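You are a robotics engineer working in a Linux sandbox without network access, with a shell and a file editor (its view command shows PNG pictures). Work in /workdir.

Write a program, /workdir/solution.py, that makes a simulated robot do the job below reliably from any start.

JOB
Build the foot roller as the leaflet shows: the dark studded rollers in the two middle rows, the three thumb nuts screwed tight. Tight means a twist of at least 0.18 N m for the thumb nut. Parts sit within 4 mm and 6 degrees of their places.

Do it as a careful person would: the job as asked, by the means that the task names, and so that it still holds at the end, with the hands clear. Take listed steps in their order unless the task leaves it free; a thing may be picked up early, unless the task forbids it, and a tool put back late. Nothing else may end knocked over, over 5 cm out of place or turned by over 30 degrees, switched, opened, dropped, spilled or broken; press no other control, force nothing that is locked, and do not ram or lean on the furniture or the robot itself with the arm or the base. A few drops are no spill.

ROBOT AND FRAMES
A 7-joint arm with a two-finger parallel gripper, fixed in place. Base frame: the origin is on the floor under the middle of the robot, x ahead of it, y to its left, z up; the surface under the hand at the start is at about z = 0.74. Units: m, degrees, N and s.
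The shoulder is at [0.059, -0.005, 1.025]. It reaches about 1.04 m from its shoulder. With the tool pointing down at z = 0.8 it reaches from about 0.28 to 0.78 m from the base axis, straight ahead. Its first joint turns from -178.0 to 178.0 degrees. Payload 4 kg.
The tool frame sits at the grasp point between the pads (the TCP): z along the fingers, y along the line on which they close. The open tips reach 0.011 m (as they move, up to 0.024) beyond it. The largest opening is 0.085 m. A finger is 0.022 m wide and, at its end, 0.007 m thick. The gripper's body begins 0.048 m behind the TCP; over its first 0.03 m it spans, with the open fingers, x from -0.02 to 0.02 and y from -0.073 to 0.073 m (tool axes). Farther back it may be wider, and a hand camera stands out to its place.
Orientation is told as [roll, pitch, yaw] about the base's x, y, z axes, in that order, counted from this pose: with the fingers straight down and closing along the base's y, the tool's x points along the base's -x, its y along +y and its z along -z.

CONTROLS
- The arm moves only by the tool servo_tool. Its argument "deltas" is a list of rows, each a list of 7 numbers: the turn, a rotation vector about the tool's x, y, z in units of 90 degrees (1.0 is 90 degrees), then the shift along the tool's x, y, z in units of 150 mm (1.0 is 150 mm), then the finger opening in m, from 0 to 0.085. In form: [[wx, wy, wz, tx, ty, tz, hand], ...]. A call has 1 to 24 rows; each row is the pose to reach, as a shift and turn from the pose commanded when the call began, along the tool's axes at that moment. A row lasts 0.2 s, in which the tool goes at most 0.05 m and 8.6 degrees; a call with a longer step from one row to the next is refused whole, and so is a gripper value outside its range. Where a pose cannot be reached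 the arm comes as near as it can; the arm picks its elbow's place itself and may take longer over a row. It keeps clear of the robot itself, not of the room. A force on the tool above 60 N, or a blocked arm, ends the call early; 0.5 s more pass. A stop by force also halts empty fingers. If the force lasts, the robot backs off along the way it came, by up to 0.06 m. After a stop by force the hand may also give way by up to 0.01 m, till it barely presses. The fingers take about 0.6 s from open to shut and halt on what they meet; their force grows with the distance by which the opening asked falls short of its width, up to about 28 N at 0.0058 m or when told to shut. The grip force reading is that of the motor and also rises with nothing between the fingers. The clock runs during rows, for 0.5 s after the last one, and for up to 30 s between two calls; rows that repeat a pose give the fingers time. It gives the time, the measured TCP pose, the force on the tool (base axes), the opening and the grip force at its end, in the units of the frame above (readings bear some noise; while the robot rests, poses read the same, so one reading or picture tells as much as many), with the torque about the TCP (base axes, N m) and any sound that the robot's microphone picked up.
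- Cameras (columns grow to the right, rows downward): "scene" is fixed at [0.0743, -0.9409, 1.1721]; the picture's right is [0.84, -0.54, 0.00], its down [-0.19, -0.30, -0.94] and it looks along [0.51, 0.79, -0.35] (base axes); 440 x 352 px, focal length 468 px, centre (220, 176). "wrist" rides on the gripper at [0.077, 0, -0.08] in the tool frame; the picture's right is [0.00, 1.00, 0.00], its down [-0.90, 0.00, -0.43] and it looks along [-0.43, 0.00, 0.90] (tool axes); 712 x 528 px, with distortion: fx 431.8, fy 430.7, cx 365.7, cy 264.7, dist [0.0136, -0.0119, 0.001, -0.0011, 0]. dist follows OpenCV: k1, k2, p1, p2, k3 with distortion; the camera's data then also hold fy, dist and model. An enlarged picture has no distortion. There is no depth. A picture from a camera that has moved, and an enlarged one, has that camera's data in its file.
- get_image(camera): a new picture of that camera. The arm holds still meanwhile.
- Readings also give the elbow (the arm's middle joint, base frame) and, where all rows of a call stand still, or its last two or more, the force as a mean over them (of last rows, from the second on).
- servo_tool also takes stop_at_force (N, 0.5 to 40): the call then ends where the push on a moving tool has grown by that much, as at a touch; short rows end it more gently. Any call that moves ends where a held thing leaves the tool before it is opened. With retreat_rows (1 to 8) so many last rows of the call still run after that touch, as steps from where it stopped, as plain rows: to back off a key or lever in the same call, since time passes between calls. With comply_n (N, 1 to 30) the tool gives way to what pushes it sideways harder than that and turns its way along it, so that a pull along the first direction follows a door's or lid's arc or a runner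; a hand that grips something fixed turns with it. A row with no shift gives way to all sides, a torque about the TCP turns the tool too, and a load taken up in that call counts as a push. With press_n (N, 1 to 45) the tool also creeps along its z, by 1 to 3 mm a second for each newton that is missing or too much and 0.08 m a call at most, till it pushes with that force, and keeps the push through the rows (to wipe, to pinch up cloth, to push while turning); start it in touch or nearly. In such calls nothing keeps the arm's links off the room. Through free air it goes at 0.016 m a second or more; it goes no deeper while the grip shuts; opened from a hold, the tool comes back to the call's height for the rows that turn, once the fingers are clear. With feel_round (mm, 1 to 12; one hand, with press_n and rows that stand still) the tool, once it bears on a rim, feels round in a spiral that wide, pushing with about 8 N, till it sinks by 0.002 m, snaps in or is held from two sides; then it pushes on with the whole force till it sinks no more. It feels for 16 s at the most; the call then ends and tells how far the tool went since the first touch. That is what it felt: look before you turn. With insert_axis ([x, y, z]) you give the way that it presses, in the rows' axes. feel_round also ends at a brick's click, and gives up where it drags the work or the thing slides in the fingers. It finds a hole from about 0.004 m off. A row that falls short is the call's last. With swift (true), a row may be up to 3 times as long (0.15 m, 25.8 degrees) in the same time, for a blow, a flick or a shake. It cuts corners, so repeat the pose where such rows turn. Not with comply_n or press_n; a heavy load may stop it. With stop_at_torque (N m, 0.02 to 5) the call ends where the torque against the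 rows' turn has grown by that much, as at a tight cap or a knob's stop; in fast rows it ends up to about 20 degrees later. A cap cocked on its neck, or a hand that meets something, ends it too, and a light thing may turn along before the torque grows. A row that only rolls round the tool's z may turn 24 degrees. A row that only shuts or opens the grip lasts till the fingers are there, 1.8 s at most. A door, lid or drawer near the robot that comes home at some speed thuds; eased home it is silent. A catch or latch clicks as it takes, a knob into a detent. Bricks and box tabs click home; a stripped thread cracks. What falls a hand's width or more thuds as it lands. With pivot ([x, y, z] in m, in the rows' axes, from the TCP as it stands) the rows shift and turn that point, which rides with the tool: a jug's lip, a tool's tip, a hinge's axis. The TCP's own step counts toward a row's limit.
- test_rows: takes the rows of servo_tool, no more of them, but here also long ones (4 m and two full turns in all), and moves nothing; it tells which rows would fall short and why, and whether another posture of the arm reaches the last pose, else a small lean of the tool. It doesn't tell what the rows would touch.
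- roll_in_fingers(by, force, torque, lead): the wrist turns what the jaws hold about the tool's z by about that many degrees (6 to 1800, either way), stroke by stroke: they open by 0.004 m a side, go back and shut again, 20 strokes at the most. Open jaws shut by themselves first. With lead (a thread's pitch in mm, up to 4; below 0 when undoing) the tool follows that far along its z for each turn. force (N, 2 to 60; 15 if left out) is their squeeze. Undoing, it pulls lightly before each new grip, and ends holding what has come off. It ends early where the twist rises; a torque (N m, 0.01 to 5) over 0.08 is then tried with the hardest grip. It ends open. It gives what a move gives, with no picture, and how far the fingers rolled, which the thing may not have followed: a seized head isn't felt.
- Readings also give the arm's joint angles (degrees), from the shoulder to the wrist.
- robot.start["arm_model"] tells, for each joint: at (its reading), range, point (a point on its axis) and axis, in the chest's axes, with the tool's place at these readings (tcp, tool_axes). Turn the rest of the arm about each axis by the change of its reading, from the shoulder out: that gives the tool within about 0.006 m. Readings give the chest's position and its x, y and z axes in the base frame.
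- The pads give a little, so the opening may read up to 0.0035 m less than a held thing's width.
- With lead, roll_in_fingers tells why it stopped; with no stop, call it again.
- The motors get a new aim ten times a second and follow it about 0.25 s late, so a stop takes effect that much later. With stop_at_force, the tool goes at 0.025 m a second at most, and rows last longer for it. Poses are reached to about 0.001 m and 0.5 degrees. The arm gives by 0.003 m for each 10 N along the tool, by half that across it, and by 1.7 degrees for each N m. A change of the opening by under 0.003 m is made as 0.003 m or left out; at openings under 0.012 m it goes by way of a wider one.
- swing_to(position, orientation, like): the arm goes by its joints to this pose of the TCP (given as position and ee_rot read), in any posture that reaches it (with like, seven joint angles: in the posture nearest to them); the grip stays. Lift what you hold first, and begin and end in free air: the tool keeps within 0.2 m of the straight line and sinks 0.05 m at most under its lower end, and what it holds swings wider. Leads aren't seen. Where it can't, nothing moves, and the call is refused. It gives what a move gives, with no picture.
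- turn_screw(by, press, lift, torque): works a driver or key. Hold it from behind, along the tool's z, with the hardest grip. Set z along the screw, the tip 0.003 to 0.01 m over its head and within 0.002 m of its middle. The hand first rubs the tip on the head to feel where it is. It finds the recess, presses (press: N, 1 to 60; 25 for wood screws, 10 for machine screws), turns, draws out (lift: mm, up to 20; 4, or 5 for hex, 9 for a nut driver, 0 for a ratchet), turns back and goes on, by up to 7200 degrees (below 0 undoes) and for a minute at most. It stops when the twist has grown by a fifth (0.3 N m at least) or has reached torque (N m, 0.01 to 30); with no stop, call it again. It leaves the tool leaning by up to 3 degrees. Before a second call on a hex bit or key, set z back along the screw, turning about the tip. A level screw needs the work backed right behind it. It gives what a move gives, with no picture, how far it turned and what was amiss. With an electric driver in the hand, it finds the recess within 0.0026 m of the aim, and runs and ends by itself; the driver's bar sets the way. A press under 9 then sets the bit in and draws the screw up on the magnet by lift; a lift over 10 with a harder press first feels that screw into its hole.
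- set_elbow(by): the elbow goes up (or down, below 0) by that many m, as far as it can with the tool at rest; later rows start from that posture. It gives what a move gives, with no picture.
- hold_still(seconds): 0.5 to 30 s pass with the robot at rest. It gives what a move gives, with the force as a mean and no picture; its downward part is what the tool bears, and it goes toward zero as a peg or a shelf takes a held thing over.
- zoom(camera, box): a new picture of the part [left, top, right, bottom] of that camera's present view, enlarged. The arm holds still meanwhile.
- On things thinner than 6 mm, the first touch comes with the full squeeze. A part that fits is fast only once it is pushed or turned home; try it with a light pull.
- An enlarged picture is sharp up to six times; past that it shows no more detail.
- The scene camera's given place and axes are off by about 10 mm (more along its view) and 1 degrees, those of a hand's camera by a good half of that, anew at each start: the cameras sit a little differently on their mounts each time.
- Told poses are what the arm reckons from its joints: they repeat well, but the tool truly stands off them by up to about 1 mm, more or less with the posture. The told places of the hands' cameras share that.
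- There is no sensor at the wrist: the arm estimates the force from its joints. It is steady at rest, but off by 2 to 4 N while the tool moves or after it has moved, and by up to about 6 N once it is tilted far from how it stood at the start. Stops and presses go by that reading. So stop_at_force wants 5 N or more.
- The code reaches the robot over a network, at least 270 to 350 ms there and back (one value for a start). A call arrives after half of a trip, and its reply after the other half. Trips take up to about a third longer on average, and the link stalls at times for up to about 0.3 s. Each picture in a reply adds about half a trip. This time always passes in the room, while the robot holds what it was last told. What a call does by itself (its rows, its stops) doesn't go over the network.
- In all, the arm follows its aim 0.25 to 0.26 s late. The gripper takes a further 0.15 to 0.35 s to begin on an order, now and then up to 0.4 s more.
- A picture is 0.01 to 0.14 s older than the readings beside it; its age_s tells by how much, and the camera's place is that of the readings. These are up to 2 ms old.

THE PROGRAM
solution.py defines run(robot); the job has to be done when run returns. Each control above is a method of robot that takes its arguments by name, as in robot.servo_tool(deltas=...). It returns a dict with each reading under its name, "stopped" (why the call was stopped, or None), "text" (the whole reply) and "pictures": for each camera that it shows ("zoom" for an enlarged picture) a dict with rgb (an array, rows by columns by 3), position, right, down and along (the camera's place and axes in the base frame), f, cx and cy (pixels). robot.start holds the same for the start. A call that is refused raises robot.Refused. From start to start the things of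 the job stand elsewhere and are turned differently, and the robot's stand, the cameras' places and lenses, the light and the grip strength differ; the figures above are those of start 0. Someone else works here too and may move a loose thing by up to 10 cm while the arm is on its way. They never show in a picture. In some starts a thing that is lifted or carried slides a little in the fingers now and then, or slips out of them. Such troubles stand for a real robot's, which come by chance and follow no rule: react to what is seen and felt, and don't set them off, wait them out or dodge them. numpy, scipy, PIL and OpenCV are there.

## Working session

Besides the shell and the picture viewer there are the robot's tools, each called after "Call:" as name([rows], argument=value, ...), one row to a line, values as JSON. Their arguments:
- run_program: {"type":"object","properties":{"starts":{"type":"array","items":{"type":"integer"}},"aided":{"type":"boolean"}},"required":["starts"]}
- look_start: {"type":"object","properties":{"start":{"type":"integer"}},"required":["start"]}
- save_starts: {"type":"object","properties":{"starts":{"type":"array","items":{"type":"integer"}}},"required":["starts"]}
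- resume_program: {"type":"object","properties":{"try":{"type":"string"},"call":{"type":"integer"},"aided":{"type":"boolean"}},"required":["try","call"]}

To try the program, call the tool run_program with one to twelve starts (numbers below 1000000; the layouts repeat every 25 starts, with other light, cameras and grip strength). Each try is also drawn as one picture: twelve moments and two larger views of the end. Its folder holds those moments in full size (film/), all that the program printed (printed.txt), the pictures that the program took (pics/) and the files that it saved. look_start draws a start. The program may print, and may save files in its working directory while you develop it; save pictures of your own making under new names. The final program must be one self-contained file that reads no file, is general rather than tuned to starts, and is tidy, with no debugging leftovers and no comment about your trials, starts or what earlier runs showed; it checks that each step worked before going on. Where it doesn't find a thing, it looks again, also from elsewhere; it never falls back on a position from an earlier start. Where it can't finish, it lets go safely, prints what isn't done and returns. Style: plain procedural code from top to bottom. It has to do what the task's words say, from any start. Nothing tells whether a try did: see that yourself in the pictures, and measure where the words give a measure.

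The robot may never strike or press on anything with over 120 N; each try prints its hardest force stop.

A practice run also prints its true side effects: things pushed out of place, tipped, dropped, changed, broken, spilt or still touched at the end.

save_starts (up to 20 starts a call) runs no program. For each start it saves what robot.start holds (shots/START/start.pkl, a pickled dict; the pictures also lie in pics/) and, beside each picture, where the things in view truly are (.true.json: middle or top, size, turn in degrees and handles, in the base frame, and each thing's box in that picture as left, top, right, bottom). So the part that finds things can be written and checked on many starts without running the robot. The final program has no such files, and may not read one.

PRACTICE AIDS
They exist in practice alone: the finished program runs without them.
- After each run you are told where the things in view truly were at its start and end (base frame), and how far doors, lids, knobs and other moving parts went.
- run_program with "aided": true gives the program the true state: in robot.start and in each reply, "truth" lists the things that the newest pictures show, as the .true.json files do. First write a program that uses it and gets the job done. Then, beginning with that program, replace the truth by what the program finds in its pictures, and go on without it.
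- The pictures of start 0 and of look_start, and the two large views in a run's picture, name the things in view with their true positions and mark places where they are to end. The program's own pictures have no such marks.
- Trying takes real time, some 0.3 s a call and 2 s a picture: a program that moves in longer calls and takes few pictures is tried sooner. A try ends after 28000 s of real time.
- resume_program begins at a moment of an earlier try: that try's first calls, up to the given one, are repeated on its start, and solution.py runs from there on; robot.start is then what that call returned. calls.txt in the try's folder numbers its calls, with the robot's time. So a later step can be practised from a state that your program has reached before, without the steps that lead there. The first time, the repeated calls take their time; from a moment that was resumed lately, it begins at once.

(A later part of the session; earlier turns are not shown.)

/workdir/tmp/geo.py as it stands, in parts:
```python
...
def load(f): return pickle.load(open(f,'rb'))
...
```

```bash
cd /workdir; cat src/p5*.py src/p6*.py
```

```text
# ---------------------------------------------------------------- finding things

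def view_middle(view, height):
    camera = view.tool @ S.mount
    return camera[:3, 3] + camera[:3, 2] * (height - camera[2, 3]) / camera[2, 2]


def on_table(place):
    """The level pose on the table nearest to a frame's, taking the half turn that points away from the robot."""
    return pose([*place[:2, 3], TABLE], turn(nearest_angle(2 * heading(place[:3, 0]), 0) / 2 * Z))


def rise():
    """Lifts the hand clear of everything and brings it to the middle of the table."""
    goal = pose([OVERVIEW[0][0], OVERVIEW[0][1], OVERVIEW_Z], attitude(180, OVERVIEW[0][2]))
    if S.frame and S.tool[2, 3] < OVERVIEW_Z - 0.01:
        travel(pose(goal[:3, 3], S.tool[:3, :3]))
    move(shifted(S.tool, max(0, OVERVIEW_Z - S.tool[2, 3]) * Z))
    swing(goal)


def overview(aside=0.0):
    """Pictures of the whole table from above."""
    rise()
    set_fingers(OPEN)
    views = []
    for x, y, lean in OVERVIEW:
        move(pose([x - abs(aside) / 2, y + aside, OVERVIEW_Z], attitude(180, lean)))
        views.append(look())
    rise()
    return views


def find_frame(views):
    """The view that shows the frame best and the frame as it shows there, or None."""
    found = []
    for view in views:
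        for guess in spot(view, "frame", view_middle(view, TABLE), 0.33, 0.003)[:3]:
            seen = fit([view], "frame", on_table(guess), (0.01, 0.01, 0.01, 1, 1, 3), reaches=(8, 6, 4, 3, 2, 2))
            if seen.match > 0.4 and seen.share > 0.25:
                found.append((view, seen))
    return max(found, key=lambda pair: pair[1].match * pair[1].share ** 0.25, default=None)


def solve_mount(given, sightings):
    """Sets the camera's mount and the frame's place so that they agree with every sighting of the frame."""
    def frame_at(unknowns):
        return S.frame.place @ small_move([*unknowns[6:8], 0, 0, 0, unknowns[8]])

    def errors(unknowns):
        found = [unknowns[:3] / 0.008, unknowns[3:6] / 0.012]
        for tool, seen in sightings:
            off = inv(frame_at(unknowns)) @ tool @ given @ small_move(unknowns[:6]) @ seen
            found += [off[:3, 3] / 0.0005, Rotation.from_matrix(off[:3, :3]).as_rotvec() / 0.003]
        return np.concatenate(found)

    result = least_squares(errors, np.zeros(9), x_scale=0.01, loss="soft_l1")
    S.mount, S.frame.place = given @ small_move(result.x[:6]), frame_at(result.x)
    return np.sqrt(np.mean(result.fun[6:] ** 2))


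def calibrate(view, seen):
    """Finds how the camera truly sits on the hand by looking at the frame from several sides."""
    given = S.mount
    S.frame = thing("frame", on_table(seen.place))
    sightings = [(view.tool, inv(view.tool @ S.mount) @ seen.place)]
    misfit = solve_mount(given, sightings)
    for x, y, z, yaw, lean, toward in FRAME_VIEWS:
        move(shifted(pose([x, y, z], attitude(yaw, lean, toward)), S.frame.place[:3, 3]))
        view = look()
        places = around(S.frame.place, *[steps_to(0.016, 0.001)] * 2, steps_to(0.006, 0.006), [0], [0], [0])
        seen = fit([view], "frame", best_of([view], "frame", places), (0.005, 0.005, 0.005, 1, 1, 1))
        if seen.match > 0.5:
            sightings.append((view.tool, inv(view.tool @ S.mount) @ seen.place))
            misfit = solve_mount(given, sightings)
    if len(sightings) < len(FRAME_VIEWS) or misfit > 2:
        S.mount, S.frame = given, None
        return False
    S.doubt = 0.001
    return True


def find_leaflet(views):
    """The leaflet, which stands behind the frame, or None."""
    behind = pose(S.frame.place[:3, 3] + (WALL_END + FOOT_X + 0.05) * X)
    places = around(behind, steps_to(0.05, 0.003), steps_to(0.075, 0.003), [0], [0], [0], steps_to(6, 1))
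    views = sorted(views, key=lambda view: -seen_edges(view, "leaflet", behind, ())[1])[:3]
    guesses = [best_of([view], "leaflet", places) for view in views]
    for view in views:
        guesses += [fit([view], "leaflet", guess, (0.003, 0.003, 1e-4, 0.01, 0.01, 1)).place for guess in guesses[:3]]
    matches = [np.mean([agreement(view, seen_edges(view, "leaflet", guess, ())[0], [guess])[0] for view in views])
               for guess in guesses]
    return thing("leaflet", guesses[np.argmax(matches)]) if max(matches) > 0.2 else None


def find_trays(views):
    """The green trays, each measured in the picture taken most nearly from above it."""
    found, cell = [], 0.001
    for view in views:
        grid, pixels, free = level_grid(view, view_middle(view, TABLE + TRAY_TOP), 0.33, cell, ())
        green = (sample(tinted(view, "tray"), pixels) * free > 0.5).astype(np.uint8)
        green = cv2.morphologyEx(green, cv2.MORPH_OPEN, np.ones((3, 3)))
        for contour in cv2.findContours(green, cv2.RETR_EXTERNAL, cv2.CHAIN_APPROX_SIMPLE)[0]:
            middle, size, yaw = cv2.minAreaRect(contour)
            if 0.24 < min(size) * cell and max(size) * cell < 0.32:
                place = pose([*grid[0, 0, :2] + np.array(middle) * cell, TABLE], turn(yaw * Z))
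                found.append((norm((place[:3, 3] - eye_of(view))[:2]), tray(place, *(np.array(size) + 1) * cell / 2)))
    trays = []
    for _, one in sorted(found, key=lambda pair: pair[0]):
        if all(gap(one.place, other.place)[0] > 0.15 for other in trays):
            trays.append(one)
    return trays


def resting_height(kind, point):
    """The height of the middle of such a part where it lies level there."""
    for one in S.fixtures:
        if one.kind == "tray" and (abs(carry(inv(one.place), point)[:2]) < one.half).all():
            return TABLE + HALF[kind][2] + (TRAY_CLEATS if kind == "rail" else TRAY_FLOOR)
    return TABLE + HALF[kind][2]


def at_height(view, place, height):
    """The place moved along the line of sight to that height."""
    ray = place[:3, 3] - eye_of(view)
    return shifted(place, ray * (height - place[2, 3]) / ray[2])


def screens():
    """The large things that may hide a part."""
    return [one for one in S.fixtures + [S.frame] + built_parts() if one.kind != "tray"]


def judge(views, kind, guess, spread):
    """Fits a loose part and gives it a merit, which is zero where shape or colour are wrong."""
    seen = fit(views, kind, guess, spread, screens())
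    colour = np.mean([tint_share(view, seen) for view in views])
    seen.merit = seen.match * colour * seen.share ** 0.5 * (seen.match > 0.3 and colour > 0.6 and seen.share > 0.35)
    return seen


def overlap(a, others):
    """Whether the core of a part lies within one of these things."""
    core = carry(a.place, steps_to(HALF[a.kind][0] - 0.009, 0.004)[:, None] * X)
    return clearances(core, placed_solids(others)).min() < min(HALF[a.kind]) / 3


def level_parts(view, kind, middle, span, cell):
    """What may be parts of a kind that lie level on the table or in a tray, each with its merit."""
    return [judge([view], kind, at_height(view, guess, resting_height(kind, guess[:3, 3])), LEVEL_SPREAD)
            for guess in spot(view, kind, middle, span, cell, screens()[:1])[:16]]


def missing(kind):
    return sum(step[0] == kind for step in STEPS) - sum(part.kind == kind for part in S.built + S.loose)


def admit(found):
    """Adds the best of these finds to the loose parts, as long as some are missing."""
    for one in sorted(found, key=lambda one: -one.merit):
        if one.merit > 0 and missing(one.kind) and not overlap(one, [S.frame] + built_parts() + S.loose):
            S.loose.append(one)


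def survey(aside):
    """Looks over the table and notes where everything is.

    Gives the sightings of parts that could not be made out, or None if the frame or the leaflet was not found.
    """
    views = overview(aside)
    S.table_tint = np.median([view.tints[:300:4, ::4] for view in views[-3:]], (0, 1, 2))
    sighting = find_frame(views)
    if S.frame is None and not (sighting and calibrate(*sighting)):
        return None
    if sighting and not near(on_table(sighting[1].place), S.frame.place, 0.003, 1):
        S.frame.place = on_table(sighting[1].place)
    leaflet = find_leaflet(views) if not S.fixtures else S.fixtures[0]
    if leaflet is None:
        return None
    S.fixtures, S.loose = [leaflet] + find_trays(views), []
    unclear = []
    for view, kind in product(views, filter(missing, GRIPS)):
        for one in level_parts(view, kind, view_middle(view, TABLE + TRAY_FLOOR + HALF[kind][2]), 0.36, 0.002):
            one.view = view
            unclear.append(one)
    admit(unclear)
    return sorted([one for one in unclear if not known(one.view, one)], key=lambda one: -one.match)


def known(view, one):
    """Whether a known part of the same kind shows at the same place in the picture, and lies the same way."""
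    for other in built_parts() + S.loose:
        off = inv(other.place) @ at_height(view, one.place, other.place[2, 3])
        aligned = one.kind == "nut" or abs(off[0, 0]) > 0.99
        if other.kind == one.kind and aligned and (abs(off[:2, 3]) < 0.5 * np.array(HALF[one.kind][:2])).all():
            return True
    return False


def close_views(point):
    """Pictures of a spot from three sides."""
    rolls = np.array([pose(axes=turn(roll * Z)) for roll in range(0, 360, 30)])
    ways = np.array([turn(side * Z) @ turn(lean * Y) for side in range(0, 360, 30) for lean in (10, 22, 35, 50)])
    cameras = np.array([pose(point, way @ FINGERS_DOWN) for way in ways])[:, None] @ rolls
    tools = (cameras @ pose([0, 0.025, -VIEW_DISTANCE]) @ inv(S.mount)).reshape(-1, 4, 4)
    views = []
    for side in (180, 60, -60):
        costs = 20 * norm(ways[:, :, 2] - turn(side * Z) @ turn(22 * Y) @ Z, axis=1)
        plan = cheapest(tools, costs.repeat(len(rolls)), np.full(len(tools), OPEN))
        if plan and travel(plan.tool, OPEN):
            views.append(look())
    return views


def settle(views, view, guess):
    """The part that shows like the guess in one view, lying at any height and in any way."""
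    kind = guess.kind
    heights = TABLE + np.arange(0.008, 0.085, 0.003)
    if kind == "nut":
        places = [at_height(view, guess.place, height) for height in heights]
        colours = [np.mean([tint_share(one, thing(kind, place)) for one in views]) for place in places]
        middle = np.mean([place[:3, 3] for place, colour in zip(places, colours) if colour >= 0.95 * max(colours)], 0)
        guesses = [pose(middle, turn(side * Z) @ turn(tilt * Y)) for tilt in range(0, 181, 30)
                   for side in np.arange(0, 360, 360 / round(1 + 11 * np.sin(np.radians(tilt))))]
        guesses = [best_of(views, kind, around(one, *[steps_to(0.006, 0.0015)] * 3, [0], [0], [0])) for one in guesses]
    else:
        slopes = steps_to(0.4, 0.08) * 40 ** 0.5 * HALF[kind][0] ** -0.7
        places = [around(at_height(view, guess.place, height), steps_to(0.012, 0.003), steps_to(0.002, 0.002), [0], [0],
                         slopes, steps_to(4, 2)) for height in heights]
        place = best_of(views, kind, np.concatenate(places), blur=2.5)
        place = best_of(views, kind, around(place, steps_to(HALF[kind][0] / 2, 0.0015), *[steps_to(0.002, 0.001)] * 2,
                                            [0], steps_to(3, 1.5), steps_to(1, 1)))
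        guesses = [place @ pose(axes=turn(roll * X)) for roll in (steps_to(80, 20) if kind == "rail" else [0])]
    found = [fit(views, kind, one, FREE_SPREAD[kind], reaches=(5, 3)) for one in guesses]
    return [judge(views, kind, one.place, FREE_SPREAD[kind]) for one in sorted(found, key=lambda one: -one.match)[:3]]


def examine(kind, point):
    """Looks closely round a spot for parts of a kind, however they lie."""
    point = np.r_[point[:2], TABLE + 0.035]
    views = close_views(point)
    if len(views) < 2:
        return
    seen = fit(views, "frame", S.frame.place, (0.002, 0.002, 0.0005, 0.1, 0.1, 0.7))
    if seen.match > 0.35 and seen.share > 0.3:
        S.frame.place = seen.place
    nearby = [one for one in S.loose if one.kind == kind and norm(one.place[:3, 3] - point) < 0.1]
    S.loose = [one for one in S.loose if not any(one is other for other in nearby)]
    admit([judge(views, kind, one.place, LEVEL_SPREAD) for one in nearby])
    found = []
    for view, height in product(views, (-0.015, 0.015)):
        guesses = [thing(kind, place) for place in spot(view, kind, point + height * Z, 0.17, 0.0015, screens()[:1])]
        for guess in [one for one in guesses if not known(view, one)][:2]:
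            found += settle(views, view, guess)
    admit(found)

# ---------------------------------------------------------------- the steps

def holding():
    return S.held is not None and abs(S.width - GRIPS[S.held.kind].width) < 0.004


def in_fingers(kind, place):
    """A part's pose in the tool frame once the jaws have centred and squared it."""
    up = place[:3, 2] * (1, 0, 1)
    if kind in ROLLERS:
        up = np.cross(place[:3, 0], Y) * np.sign(np.cross(place[:3, 0], Y) @ -Z)
    up = up / norm(up)
    return thing(kind, pose(place[:3, 3] * (1, 0, 1), np.c_[np.cross(-Y, up), -Y, up]))


def see_again(part):
    """Finds a loose part again from close by; it may have been moved."""
    view = look()
    found = spot_parts(view, part.kind, part.place[:3, 3], 0.2, 0.001) + [locate(view, part.kind, part.place)]
    others = [one for one in surroundings(part) if one.kind == part.kind]
    found = [one for one in found if one.merit > 0 and not any(overlap(one, other) for other in others)]
    best = max(found, key=lambda one: one.merit, default=None)
    unmoved = [one for one in found if gap(one.place, part.place)[0] < 0.004 and one.merit > 0.8 * best.merit]
    if best:
        part.place = max(unmoved, key=lambda one: one.merit, default=best).place
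    return best is not None


def pick(part):
    """Takes a loose part. Tells whether the fingers hold it."""
    grasp = plan_grasp(part)
    for _ in range(4):
        if grasp is None:
            return False
        if not travel(raised(grasp.tool, LOOK_UP), grasp.opening) or not see_again(part):
            return False
        grasp = plan_grasp(part)
        if grasp and near(raised(grasp.tool, LOOK_UP), S.tool, 0.006, 8) and grasp.opening == S.opening:
            break
    else:
        return False
    align(raised(grasp.tool, LOOK_UP))
    move(grasp.tool, step=0.005, touch=7)
    if gap(S.tool, grasp.tool)[0] > 0.004 or not align(grasp.tool):
        move(raised(S.tool, LOOK_UP))
        return False
    S.held = in_fingers(part.kind, inv(S.tool) @ part.place)
    set_fingers(0)
    if not holding():
        release()
        return False
    S.loose = [one for one in S.loose if one is not part]
    return move(shifted(S.tool, LOOK_UP * Z), step=0.015) and holding()


def release():
    """Opens the fingers a little and draws them up."""
    opening = GRIPS[S.held.kind].opening
    S.held = None
    set_fingers(max(opening, S.width + 0.008))
    move(raised(S.tool, LOOK_UP), step=0.01)


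def see_held(view):
    """Finds where the part now sits in the fingers; it may have slid."""
    kind, guess = S.held.kind, view.tool @ S.held.place
    seen = fit(view, kind, guess, (0.001, 0.0006, 0.0005, 0.3, 0.7, 0.3))
    places = around(guess, steps_to(0.02, 0.001), [0], steps_to(0.012, 0.002), [0], steps_to(24, 3), [0])
    slid = fit(view, kind, best_of(view, kind, places), (0.003, 0.0006, 0.003, 0.3, 3, 0.3))
    if slid.match > seen.match + 0.04:
        seen = slid
    if seen.match > 0.25:
        S.held.place = inv(view.tool) @ seen.place
    return seen.match > 0.25


def see_frame(view, *screens):
    """Finds the frame, with what is built into it, as it shows from here behind these things."""
    spread = (0.002, 0.002, 0.0006, 0.15, 0.15, 0.7)
    guess = on_table(S.frame.place)
    seen = fit(view, "frame", guess, spread, screens)
    places = around(guess, *[steps_to(0.012, 0.001)] * 2, [0], [0], [0], steps_to(3, 1))
    pushed = fit(view, "frame", best_of(view, "frame", places, screens), spread, screens)
    if pushed.match > seen.match + 0.04:
        seen = pushed
    if seen.match > 0.3:
        S.frame.place = seen.place
    return seen.match > 0.3


def insert(seat):
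    """Sets the held part into its seat. Tells whether it went all the way down."""
    hover = GRIPS[S.held.kind].hover * Z
    plan = plan_seating(S.frame.place @ seat)
    for _ in range(6):
        if plan is None or not travel(shifted(plan.tool, hover)) or not holding():
            return False
        view = look()
        if not (see_held(view) and see_frame(view, thing(S.held.kind, S.tool @ S.held.place))):
            return False
        plan = plan_seating(S.frame.place @ seat)
        if plan is None:
            return False
        distance, angle = gap(shifted(plan.tool, hover), S.tool)
        if distance > 0.005 or angle > 4:
            continue
        align(shifted(plan.tool, hover))
        move(shifted(plan.tool, -0.001 * Z), step=0.004, touch=6)
        move(shifted(S.tool, -PRESS * Z), step=0.002)
        proud = S.tool[2, 3] - plan.tool[2, 3]
        move(shifted(S.tool, PRESS / 2 * Z))
        if not holding():
            return False
        if proud < 0.002:
            return True
        move(shifted(S.tool, hover - proud * Z), step=0.01)
    return False


def sits_right(kind, seat):
    """Looks whether a part that has been let go lies in its seat."""
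    view = look()
    see_frame(view, thing(kind, S.frame.place @ seat))
    place = S.frame.place @ seat
    seen = fit(view, kind, place, (0.002, 0.002, 0.002, 2, 2, 2), [S.frame], reaches=(10, 6, 4, 3, 2))
    off = inv(place) @ seen.place
    tilt = np.degrees(np.arccos(min(1, off[2, 2] if kind == "nut" else off[0, 0])))
    return seen.match > 0.25 and tint_share(view, seen) > 0.6 and abs(off[:3, 3]).max() < 0.0035 and tilt < 5


def tighten(seat):
    """Screws the nut that sits on a stud down till it is tight. Tells whether it is."""
    rolled = 0.0
    for _ in range(8):
        height = max(0.0, NUT_TRAVEL - rolled / 360 * NUT_LEAD / 1000) + TIP - 0.003
        place = carry(S.frame.place @ seat, height * Z)
        grip = pose(place, attitude(S.yaw if rolled else easy_yaw(place)))
        if not rolled:
            if not travel(raised(grip, LOOK_UP), NUT_GRIP.opening) or not see_frame(look()):
                return False
            grip[:3, 3] = carry(S.frame.place @ seat, height * Z)
            align(raised(grip, LOOK_UP))
            move(grip, step=0.005, touch=7)
        if not align(grip):
            return False
        before = S.joints[-1]
        reply = S.robot.roll_in_fingers(by=720, force=15, torque=NUT_TORQUE, lead=NUT_LEAD)
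        read(reply, reply["joint angles"][-1] - before)
        S.opening = round(S.width, 3)
        rolled += abs(reply["fingers rolled"])
        if "torque asked" in (reply["stopped"] or ""):
            move(raised(S.tool, LOOK_UP), step=0.01)
            return True
    return False


def put_aside():
    """Sets what the fingers hold down on a free spot of the table and lets go."""
    if holding():
        kind = S.held.kind
        placed = placed_solids(surroundings())
        spots = [np.array([x, y, TABLE + HALF[kind][2]]) for x in (0.42, 0.36) for y in steps_to(0.4, 0.05)]
        for spot_ in sorted(spots, key=lambda point: norm(point - S.tool[:3, 3])):
            rest = pose(spot_, turn(90 * Z))
            plan = plan_seating(rest) if distances(carry(rest, outline(kind, Z)[:, :3]), placed).min() > 0.035 else None
            if plan and travel(raised(plan.tool, LOOK_UP)):
                move(raised(plan.tool, -0.02), step=0.005, touch=6)
                break
    if S.held:
        release()


def build_in(kind, seat):
    """Does one step of the leaflet with the nearest loose part of that kind. Tells whether it is done."""
    parts = [one for one in S.loose if one.kind == kind]
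    part = min(parts, key=lambda one: gap(one.place, S.frame.place @ seat)[0], default=None)
    if part is None or not pick(part) or not insert(shifted(seat, NUT_TRAVEL * Z * (kind == "nut"))):
        return False
    release()
    return (kind != "nut" or tighten(seat)) and sits_right(kind, seat)


def run(robot):
    S.robot, S.opening, S.held, S.frame = robot, OPEN, None, None
    S.fixtures, S.loose, S.built = [], [], []
    S.yaw = easy_yaw(np.array(robot.start["position"])) + robot.start["joint angles"][-1]
    read(robot.start)
    camera = robot.start["pictures"]["wrist"]
    S.mount = inv(S.tool) @ pose(camera["position"], np.c_[camera["right"], camera["down"], camera["along"]])
    S.doubt = 0.006

    if any(survey(aside) for aside in ASIDES):
        for kind, place, yaw in STEPS:
            seat = pose(place, turn(yaw * Z))
            done = build_in(kind, seat)
            for aside in ASIDES * 2:
                if done:
                    break
                put_aside()
                survey(aside)
                done = build_in(kind, seat)
            if not done:
                break
            S.built.append(SimpleNamespace(kind=kind, seat=seat))
    put_aside()
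    rise()
    left = [kind for kind, _, _ in STEPS[len(S.built):]]
    print("Not done: " + ", ".join(left) if left else "The foot roller is built.")
```

```bash
cd /workdir; cat src/dev.py; cat tmp/build.sh tmp/ed.py tmp/lg.sh tmp/off.py tmp/t5.py; ls runs; ls runs/014* | head -40
```

```text
# ================================================================ development wrapper (not in the final program)
import pickle, time, traceback
np.set_printoptions(precision=1, suppress=True, linewidth=200)
LOG = open("log.txt", "w", buffering=1)
D = SimpleNamespace(n=0, calls=0, time=0, truth=None, depth=0, notes=[])
def log(*a): print(f"[{D.calls:3d} {D.time:5.0f}]", "  " * D.depth, *a, file=LOG)
def _rel(a, b):
    d = inv(a) @ b
    return np.r_[d[:3, 3] * 1000, Rotation.from_matrix(d[:3, :3]).as_rotvec(degrees=True)]
def _tool(t):
    y, l = yaw_and_lean(t[:3, :3])
    return f"{t[:3,3]*1000} y{y:.0f} l{norm(l):.0f}"
def _true(kind, p):
    T = [t for t in D.truth or [] if kind in t["name"] and "leaflet" not in t["name"]]
    if not T: return ""
    t = min(T, key=lambda t: norm(np.array(t["centre"]) - p))
    return f"err {(p - t['centre'])*1000} (tilt {t['tilt']})"
class Spy:
    def __init__(s, r): s.r, s.start = r, r.start; s.Refused = r.Refused
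    def __getattr__(s, name):
        def call(**k):
            D.calls += 1
            r = getattr(s.r, name)(**k)
            D.time = r.get("time_s", D.time)
            if name == "get_image":
                D.n += 1; D.truth = r.get("truth")
                p = dict(r["pictures"]["wrist"]); p["jpg"] = cv2.imencode(".png", p.pop("rgb"))[1]
                st = {k: v for k, v in vars(S).items() if k != "robot"}
                pickle.dump(dict(p, tool=S.tool, width=S.width, truth=D.truth, state=st), open(f"v{D.n:03d}.pkl", "wb"))
            if name == "servo_tool" and len(k["deltas"]) == 3 and abs(norm(k["deltas"][-1][3:6]) * 0.15 - PRESS) < 1e-5: log("press", r["force"], r["position"])
            if name == "roll_in_fingers": log("roll:", r["stopped"], r.get("fingers rolled"), r["position"], r["torque"], r["gripper_width"], repr(r["text"][-160:]) if not r.get("fingers rolled") else "")
            elif r.get("stopped"): log("STOP", name, r["stopped"][8:50], r["position"], r["force"], r["gripper_width"])
            if "sound" in r and r["sound"]: log("SOUND", r["sound"]); D.notes.append(f"sound@{D.calls}")
            return r
        return call
def _wrap(name, after=None, before=None, quiet=False):
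    f = globals()[name]
    def g(*a, **k):
        if before: before(*a, **k)
        D.depth += 1; t = time.process_time()
        r = f(*a, **k)
        D.depth -= 1; t = time.process_time() - t
        if r is False or r is None and name.startswith("plan"): D.notes.append(f"{name}@{D.calls}")
        if not quiet or not r: log(name, r if isinstance(r, (bool, np.bool_)) or r is None else "", after(r, *a, **k) if after else "", f"cpu{t:.0f}" if t > 4 else "")
        return r
    globals()[name] = g
_fit = fit
def fit(*a, **k):
    r = _fit(*a, **k); D.fits = getattr(D, "fits", [])[-3:] + [r]; return r
_wrap("survey", lambda r, *a: " ".join(f"{p.kind[:3]}{p.place[:3,3]*1000}{p.merit:.2f}" for p in S.loose))
_wrap("calibrate", lambda r, *a: f"mount {S.mount[:3,3]*1000} frame {S.frame and S.frame.place[:2,3]*1000}")
_wrap("plan_grasp", lambda r, p: r and f"{_tool(r.tool)} open {r.opening:.3f} stretch {stretch(r.tool):.3f}", quiet=True)
_wrap("plan_seating", quiet=True)
_wrap("travel", lambda r, g, *a: f"{_tool(g)} at {_tool(S.tool)}", quiet=True)
_wrap("see_again", lambda r, p: f"v{D.n} {p.place[:3,3]*1000} {_true(p.kind, p.place[:3,3])} tool {_tool(S.tool)} j{S.joints.round()}")
def _b(v): D.h0 = S.held.place.copy()
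_wrap("see_held", lambda r, v: f"v{D.n} slid {_rel(D.h0, S.held.place)} m {D.fits[-2].match:.2f}/{D.fits[-1].match:.2f} {_true(S.held.kind, (v.tool@S.held.place)[:3,3])}", _b)
def _c(v, *a): D.f0 = S.frame.place.copy()
_wrap("see_frame", lambda r, v, *a: f"v{D.n} {_rel(D.f0, S.frame.place)} m {D.fits[-2].match:.2f}/{D.fits[-1].match:.2f} {_true('frame', S.frame.place[:3,3]+0.0345*Z)}", _c)
_wrap("pick", lambda r, p: f"w {S.width} {_tool(S.tool)}", quiet=True)
_wrap("insert", lambda r, s: f"{_tool(S.tool)} j{S.joints.round()} off {(carry(inv(S.frame.place@s), (S.tool@S.held.place)[:3,3]))*1000 if S.held else ''}")
_wrap("sits_right", lambda r, k, s: f"{_rel(S.frame.place@s, D.fits[-1].place)} m {D.fits[-1].match:.2f} {_true(k, (S.frame.place@s)[:3,3])}")
_wrap("tighten")
_wrap("build_in", None, lambda k, s: log("---", k, s[:3,3]*1000), quiet=True)
_run = run
def run(robot):
    try: _run(Spy(robot))
    except Exception: log(traceback.format_exc()); print(traceback.format_exc()[-600:])
    print("notes:", " ".join(D.notes), "| pics", D.n, "calls", D.calls, "cpu", round(time.process_time()))
#!/bin/bash
cd /workdir
if [ "$1" = final ]; then cat src/p[0-9]*.py > solution.py; else cat src/p[0-9]*.py $2 src/dev.py > solution.py; fi
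python -c "import ast;ast.parse(open('solution.py').read())" && wc -l solution.py
import sys,glob
def sub(old,new,count=1):
    hits=[f for f in sorted(glob.glob('/workdir/src/*.py')) if old in open(f).read()]
    assert len(hits)==1,(hits,old[:80])
    s=open(hits[0]).read(); assert s.count(old)==count,(s.count(old),old[:80])
    open(hits[0],'w').write(s.replace(old,new))
#!/bin/bash
# lg.sh run from to
awk -v a=$2 -v b=$3 '{n=substr($0,2,index($0,"]")-2); split(n,x," "); if (x[1]+0>=a && x[1]+0<=b) print}' /workdir/runs/$1/log.txt | sed 's/  */ /g' | cut -c1-${4:-170}
import pickle,glob,time,sys,os
exec(''.join(open(f).read() for f in sorted(glob.glob('/workdir/src/p[0-9]*.py'))))
np.set_printoptions(precision=2,suppress=True,linewidth=200)
NOM=np.array([[0,1,0],[-0.9023,0,-0.4312],[-0.4312,0,0.9023]])
NOMINAL=pose([0.077,0,-0.08],NOM.T)
def mount8():
    x=np.r_[np.array([-5.3,3.5,-5.6])/1000,np.radians([-0.41,-0.22,0.48])]
    return pose(NOMINAL[:3,3]+NOM.T@x[:3],(Rotation.from_rotvec(x[3:]).as_matrix()@NOM).T)
S.mount=NOMINAL;S.built=[];S.doubt=0.001
def lv(f,width=0.085):
    p=pickle.load(open(f,'rb'))
    if 'jpg' in p: p['rgb']=cv2.imdecode(p['jpg'],1)
    if 'state' in p: vars(S).update(p['state'])
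    S.tool=p['tool'] if 'tool' in p else pose(p['p'],p['R']);S.width=p.get('width',width)
    v=develop(p);v.p=p;return v
def kind_of(n):
    return {'frame':'frame','rail':'rail','nut':'nut','leaflet':'leaflet'}.get(n.split()[-1],n.split()[0])
def true_things(T):
    out=[]
    for t in T:
        k=kind_of(t['name']);c=np.array(t['centre'],float)
        if k=='frame': out.append(thing(k,pose([c[0],c[1],TABLE],turn(Z*(t['yaw']+90)))))
        elif k=='rail': out.append(thing(k,pose(c,turn(Z*(t['yaw']+90)))))
        elif k=='leaflet': out.append(thing(k,pose(c,turn(Z*(t['yaw']+90))@turn(Y*30))))
        elif k in HALF: out.append(thing(k,pose(c,turn(Z*t['yaw']))))
    return out
def draw(v,items,scale=2,others=(),gain=1.0):
    im=np.clip(v.image[:,:,::-1]*115*gain,0,255).astype(np.uint8)
    im=cv2.resize(im,None,fx=scale,fy=scale,interpolation=2)
    for it in items:
        e,_=seen_edges(v,it.kind,it.place,[o for o in others if o is not it])
        if not len(e):continue
        px,w=traced(v,e,it.place)
        for p,d in zip(px,w):
            q=(p+0.5)*scale-0.5
            cv2.line(im,tuple(np.rint((q-d*1.5)*16).astype(int)),tuple(np.rint((q+d*1.5)*16).astype(int)),(255,255,0),1,cv2.LINE_AA,4)
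    return im
def rel(a,b):
    d=inv(a)@b
    return np.r_[d[:3,3]*1000,Rotation.from_matrix(d[:3,:3]).as_rotvec(degrees=True)]
exec(open('/workdir/tmp/off.py').read())
import json
def scene(st):
    TT=true_things(json.load(open(f'shots/{st}/pics/000_scene.true.json'))['things'])
    d=pickle.load(open(f'shots/{st}/start.pkl','rb'))
    for t in true_things(json.load(open(f'shots/{st}/pics/000_wrist.true.json'))['things']):
        if not any(t.kind==u.kind and gap(t.place,u.place)[0]<.005 for u in TT):TT.append(t)
    S.frame=[t for t in TT if t.kind=='frame'][0];S.built=[];S.held=None
    Ls=[t for t in TT if t.kind=='leaflet'];Rs=np.array([t.place[:3,3] for t in TT if t.kind in ROLLERS]);L=Ls[0].place if Ls else pose(Rs.mean(0)+[.2325,-.29,0])
    L=pose([L[0,3]+.002,L[1,3],TABLE],turn(Z*heading(L[:3,0])))
    S.fixtures=[thing('leaflet',L)]+[tray(pose(carry(L,[-.2345,s*.29,0]),L[:3,:3]),.135,.13) for s in(-1,1)]
    S.loose=[t for t in TT if t.kind in GRIPS]
    for t in S.loose:
        t.place[2,3]=resting_heights(t.kind,t.place[:3,3])[0]
        if t.kind=='nut':t.place[:3,:3]=np.eye(3)
if __name__=='__main__':
  for st in map(int,sys.argv[1:]):
    scene(st);t0=time.time();out=[];n=len(S.loose)
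    for kind,seat,yaw in STEPS:
        c=[p for p in S.loose if p.kind==kind]
        if not c: continue
        p=c[0];seat=pose(seat,turn(yaw*Z))
        S.tool=pose([.6,-.1,1],attitude(180));G=plan_grasp(p);g=G and G.tool
        if g is None: out.append(f'NOGRASP {kind}{p.place[:2,3]}');S.loose.remove(p) if 0 else S.loose.pop([q is p for q in S.loose].index(True));continue
        r=room([g],hand_skin(G.opening),placed_solids(surroundings(p)))
        S.loose=[q for q in S.loose if q is not p];S.tool=g;S.held=thing(kind,inv(g)@p.place)
        S.held.place[1,3]=0;s=plan_seating(S.frame.place@seat);s=s and [s.tool]
        y,l=yaw_and_lean(g[:3,:3]);lo=carry(g,hand_skin(.04)[:,:3])[:,2].min()-p.place[2,3]
        if s is None: out.append(f'NOSEAT {kind}');continue
        r2=room([s[0]],hand_skin(GRIPS[kind].opening),placed_solids(surroundings()))
        if (kind=='nut' and (norm(l)>50 or r<.003 or lo>-.001 or G.opening>.04)) or r<.002 or r2<.002 : out.append(f'{kind[:3]}({p.place[0,3]:.2f},{p.place[1,3]:.2f}) y{y:.0f} l{norm(l):.0f} r{r*1000:.1f} t{lo*1000:.1f} s{stretch(g):.3f} o{G.opening:.2f}|y{yaw_and_lean(s[0][:3,:3])[0]:.0f} r{r2*1000:.1f}')
        S.built.append(SimpleNamespace(kind=kind,seat=seat))
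    print(st,n,round(time.time()-t0),'; '.join(out))
002_start1
004_start5
005_start8
006_start8
007_start8
008_start8
009_start20
009_start22
009_start3
009_start5
009_start6
009_start9
010_start8
011_start8
012_start8
013_start8
014_start11
014_start13
014_start15
014_start20
014_start23
014_start3
015_start20
runs/014_start11:
calls.txt
film
film.png
log.txt
pics
printed.txt
solution.py
v001.pkl
v002.pkl
v003.pkl
v004.pkl
v005.pkl
v006.pkl
v007.pkl
v008.pkl
v009.pkl
v010.pkl
v011.pkl
v012.pkl
v013.pkl
v014.pkl
v015.pkl
v016.pkl
v017.pkl
v018.pkl
v019.pkl
v020.pkl
v021.pkl
v022.pkl
v023.pkl
v024.pkl
v025.pkl
v026.pkl
v027.pkl
v028.pkl
v029.pkl
v030.pkl
v031.pkl
v032.pkl
```

View /workdir/start0/pics/000_scene.png

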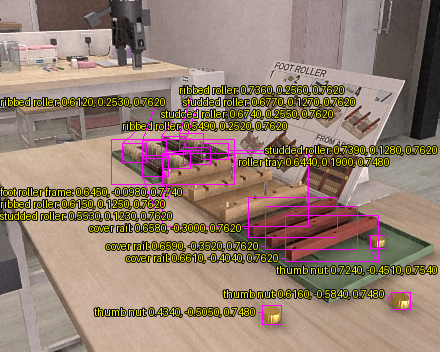

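View /workdir/start0/pics/000_wrist.png

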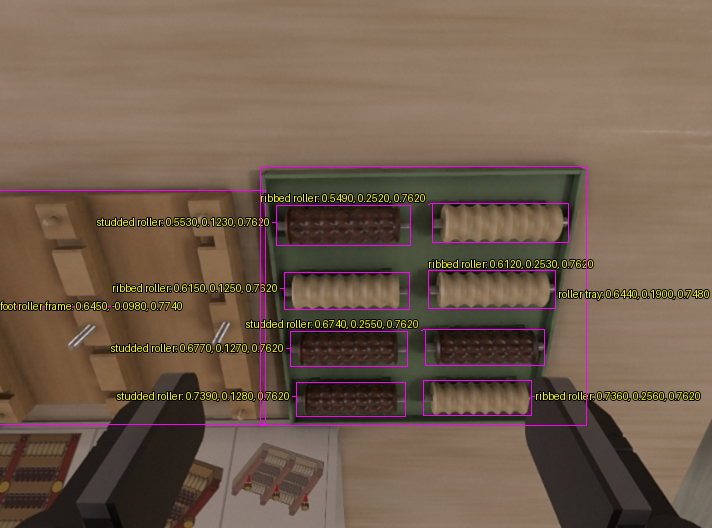

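```bash
cd /workdir; cat runs/015_start20/printed.txt | cut -c1-260 | head -40; grep -h "roll:" runs/014_start11/log.txt | cut -c1-220 | head -8; grep -h "STOP" runs/014_start*/log.txt | grep -i "left the" | cut -c1-200; tail -n 22 runs/014_start11/log.txt | cut -c1-200
```

```text
start None None None 1423.9 [0.6434, -0.0122, 0.8283] [0.2, 0.4, -1.7] [-0.13, -0.09, -0.22] 0.0392 0.1 -155.9
   nut [(-31.0, 0.807)]
0.12 the twist at the wrist rose to the torque asked for 2.0 2 1444.0 [0.6434, -0.0121, 0.8289] [-0.1, 0.1, 37.7] [0.12, -0.08, -0.19] 0.0396 0.1 -121.4
   nut [(-38.0, 0.807)]
0.18 the twist at the wrist rose to the torque asked for 1.0 2 1456.7 [0.6434, -0.0122, 0.8289] [-0.1, 0.1, 31.0] [-0.11, 0.04, -0.18] 0.0387 0.2 -127.3
   nut [(-44.0, 0.807)]
0.21 the twist at the wrist rose to the torque asked for 2.0 2 1470.3 [0.6433, -0.0123, 0.8289] [-0.1, 0.1, 22.7] [-0.07, -0.18, 0.01] 0.0387 0.0 -134.6
   nut [(-52.0, 0.807)]
0.24 the twist at the wrist rose to the torque asked for 2.0 2 1489.0 [0.6437, -0.0122, 0.8289] [-0.1, 0.1, 17.9] [-0.29, -0.1, -0.01] 0.0387 0.1 -138.8
   nut [(-52.0, 0.807)]
0.27 the twist at the wrist rose to the torque asked for 36.0 2 1511.0 [0.6444, -0.0119, 0.8297] [0.0, 0.0, 18.9] [-0.26, -0.07, -0.19] 0.0387 0.0 -138.1
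   nut [(-53.0, 0.807)]
time_s: 1511.0
position: [0.6444, -0.0119, 0.8297]
ee_rot: [0.0, 0.0, 18.9]
force: [-0.6, 0.7, -1.9]
mean force: [-0.54, 0.81, -1.8]
torque: [-0.26, -0.07, -0.19]
gripper_width: 0.0387
gripper_force: 0.0
joint angles: [17.3, 52.4, 37.4, 73.7, -32.2, 64.4, -138.1]
elbow: [0.3831, 0.0929, 1.278]
chest position: [0.0001, -0.0001, 1.0248]
chest axes: [[1.0, 0.0, 0.0], [0.0, 1.0, 0.0], [0.0, 0.0, 1.0]]
fingers rolled: 36.0
strokes: 2
stopped: the twist at the wrist rose to the torque asked for
[425   758]      roll: None 720.0 [0.6378, 0.0134, 0.8335] [0.08, 0.1, -0.06] 0.0389 
[430   822]      roll: None 720.0 [0.6379, 0.0134, 0.8329] [0.27, 0.03, -0.01] 0.0389 
[432   882]      roll: None 720.0 [0.6381, 0.0133, 0.8299] [0.35, 0.11, 0.13] 0.0389 
[437   911]      roll: the twist at the wrist rose to the torque asked for 27.0 [0.6388, 0.0143, 0.8288] [0.15, -0.03, -0.08] 0.0384 
[490  1045]      roll: None 720.0 [0.6333, -0.1049, 0.8325] [0.23, 0.05, 0.06] 0.0384 
[495  1109]      roll: None 720.0 [0.6342, -0.105, 0.8312] [0.2, 0.06, 0.08] 0.0384 
[500  1173]      roll: None 720.0 [0.633, -0.1047, 0.8299] [0.21, -0.07, 0.03] 0.0384 
[505  1202]      roll: the twist at the wrist rose to the torque asked for 32.0 [0.6341, -0.1047, 0.8286] [0.26, 0.15, -0.05] 0.0384 
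[544  1284]      STOP servo_tool in row 3: the held thing left the tool; th [0.6189, -0.3203, 0.8421] [0.4, -2.5, -1.4] 0.0
[240   423]        STOP servo_tool in row 4: the held thing left the tool; th [0.554, 0.102, 0.8741] [0.7, 0.5, -0.4] 0.0
[178   329]      STOP servo_tool in row 6: the held thing left the tool; th [0.6246, 0.2246, 0.8113] [-0.8, 1.2, -1.4] 0.0
[355   642]      STOP servo_tool in row 6: the held thing left the tool; th [0.6509, -0.2025, 0.8144] [0.2, -0.7, -1.4] 0.0
[666  1688]    STOP servo_tool in row 3: the held thing left the tool; th [0.5794, -0.0089, 0.8782] [-1.2, 0.2, -0.6] 0.0
[728  1798]    STOP servo_tool in row 3: the held thing left the tool; th [0.4216, -0.0499, 0.8736] [0.8, 0.3, 0.8] 0.0
[ 84   181]        STOP servo_tool in row 8: the held thing left the tool; th [0.6655, -0.0422, 0.8738] [-0.6, 0.1, 1.0] 0.0
[490  1020]      STOP servo_tool in row 6: the held thing left the tool; th [0.8894, -0.4318, 0.7981] [-0.1, 1.3, 0.8] 0.0
[480   982]      see_frame True v52 [ 0.6 -0.5 -0.2  0.  -0.  -0.2] m 0.53/0.53 err [ 0.  -1.3  0.7] (tilt 0) 
[490  1045]      roll: None 720.0 [0.6333, -0.1049, 0.8325] [0.23, 0.05, 0.06] 0.0384 
[495  1109]      roll: None 720.0 [0.6342, -0.105, 0.8312] [0.2, 0.06, 0.08] 0.0384 
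[500  1173]      roll: None 720.0 [0.633, -0.1047, 0.8299] [0.21, -0.07, 0.03] 0.0384 
[505  1202]      roll: the twist at the wrist rose to the torque asked for 32.0 [0.6341, -0.1047, 0.8286] [0.26, 0.15, -0.05] 0.0384 
[506  1204]    tighten True  
[508  1205]      see_frame True v53 [ 0.2  0.3 -0.1 -0.   0.  -0. ] m 0.48/0.48 err [ 0.2 -1.1  0.6] (tilt 0) 
[508  1205]    sits_right True [ 0.8  0.2  1.5 -0.7 -0.1  0. ] m 0.55 err [ 0.1 -1.   0.6] (tilt 0) 
[508  1205]  --- nut [   0.  -119.    67.5]
[514  1216]      see_again True v54 [ 649.7 -600.   749.4] err [-0.3 -0.   1.4] (tilt 0) tool [ 645.3 -595.9  801.5] y138 l28 j[-45.  69.   5.  40.  -9.  43.   8.] 
[527  1236]      see_held True v55 slid [ 0.2 -0.2  0.1  0.   0.1 -0. ] m 0.56/0.56 err [-0.3 -0.1  1. ] (tilt 0) 
[527  1236]      see_frame True v55 [-0.5  0.9  0.2  0.1  0.1  0.1] m 0.62/0.62 err [-0.3 -0.2  0.8] (tilt 0) 
[533  1247]      press [-3.3, 0.4, 7.8] [0.6248, -0.2187, 0.8372]
[534  1248]    insert True [ 624.8 -218.7  837.2] y136 l28 j[  0.  41.  23. 100.  -4.  16. -26.] off [-0.1 -0.1  0.7] 
[539  1256]      see_frame True v56 [ 0.4 -0.  -0.2 -0.  -0.  -0.1] m 0.56/0.56 err [ 0.1 -0.2  0.6] (tilt 0) 
[549  1319]      roll: None 720.0 [0.6291, -0.223, 0.8334] [-0.08, -0.05, -0.04] 0.0384 
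[552  1381]      roll: None 720.0 [0.6299, -0.2233, 0.8315] [0.08, -0.01, 0.14] 0.0384 
[557  1445]      roll: None 720.0 [0.6288, -0.2235, 0.8289] [0.04, -0.06, -0.02] 0.0384 
[562  1473]      roll: the twist at the wrist rose to the torque asked for 27.0 [0.6292, -0.2232, 0.829] [0.04, 0.11, 0.07] 0.0384 
[563  1475]    tighten True  
[565  1477]      see_frame True v57 [ 0.1 -0.5 -0.1 -0.1 -0.1 -0. ] m 0.52/0.52 err [0.2 0.3 0.6] (tilt 0) 
[565  1477]    sits_right True [ 1.4  0.2  1.9 -1.1  0.2  0. ] m 0.56 err [ 0.3 -0.5  0.7] (tilt 0) 
```

```bash
cd /workdir; python - <<'E'
import pickle
p=pickle.load(open('runs/014_start23/v030.pkl','rb'))
for t in p['truth'][:4]: print(t)
E
ls runs/014_start23 | wc -l; du -sh runs; df -h . | tail -1
```

```text
{'name': 'foot roller frame', 'centre': [0.64, -0.1, 0.774], 'size': [0.261, 0.224, 0.069], 'yaw': -90.0, 'tilt': 0, 'foot_top_z': [0.74, 0.809]}
{'name': 'ribbed roller', 'centre': [0.552, 0.254, 0.762], 'size': [0.11, 0.031, 0.031], 'yaw': -90.0, 'tilt': 0, 'foot_top_z': [0.746, 0.777]}
{'name': 'ribbed roller', 'centre': [0.614, 0.126, 0.762], 'size': [0.11, 0.031, 0.031], 'yaw': -90.0, 'tilt': 0, 'foot_top_z': [0.746, 0.777]}
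{'name': 'studded roller', 'centre': [0.552, 0.126, 0.762], 'size': [0.11, 0.031, 0.031], 'yaw': -90.0, 'tilt': 0, 'foot_top_z': [0.746, 0.777]}
69
1.1G	runs
/dev/vda        252G  2.5G   79G   4% /
```

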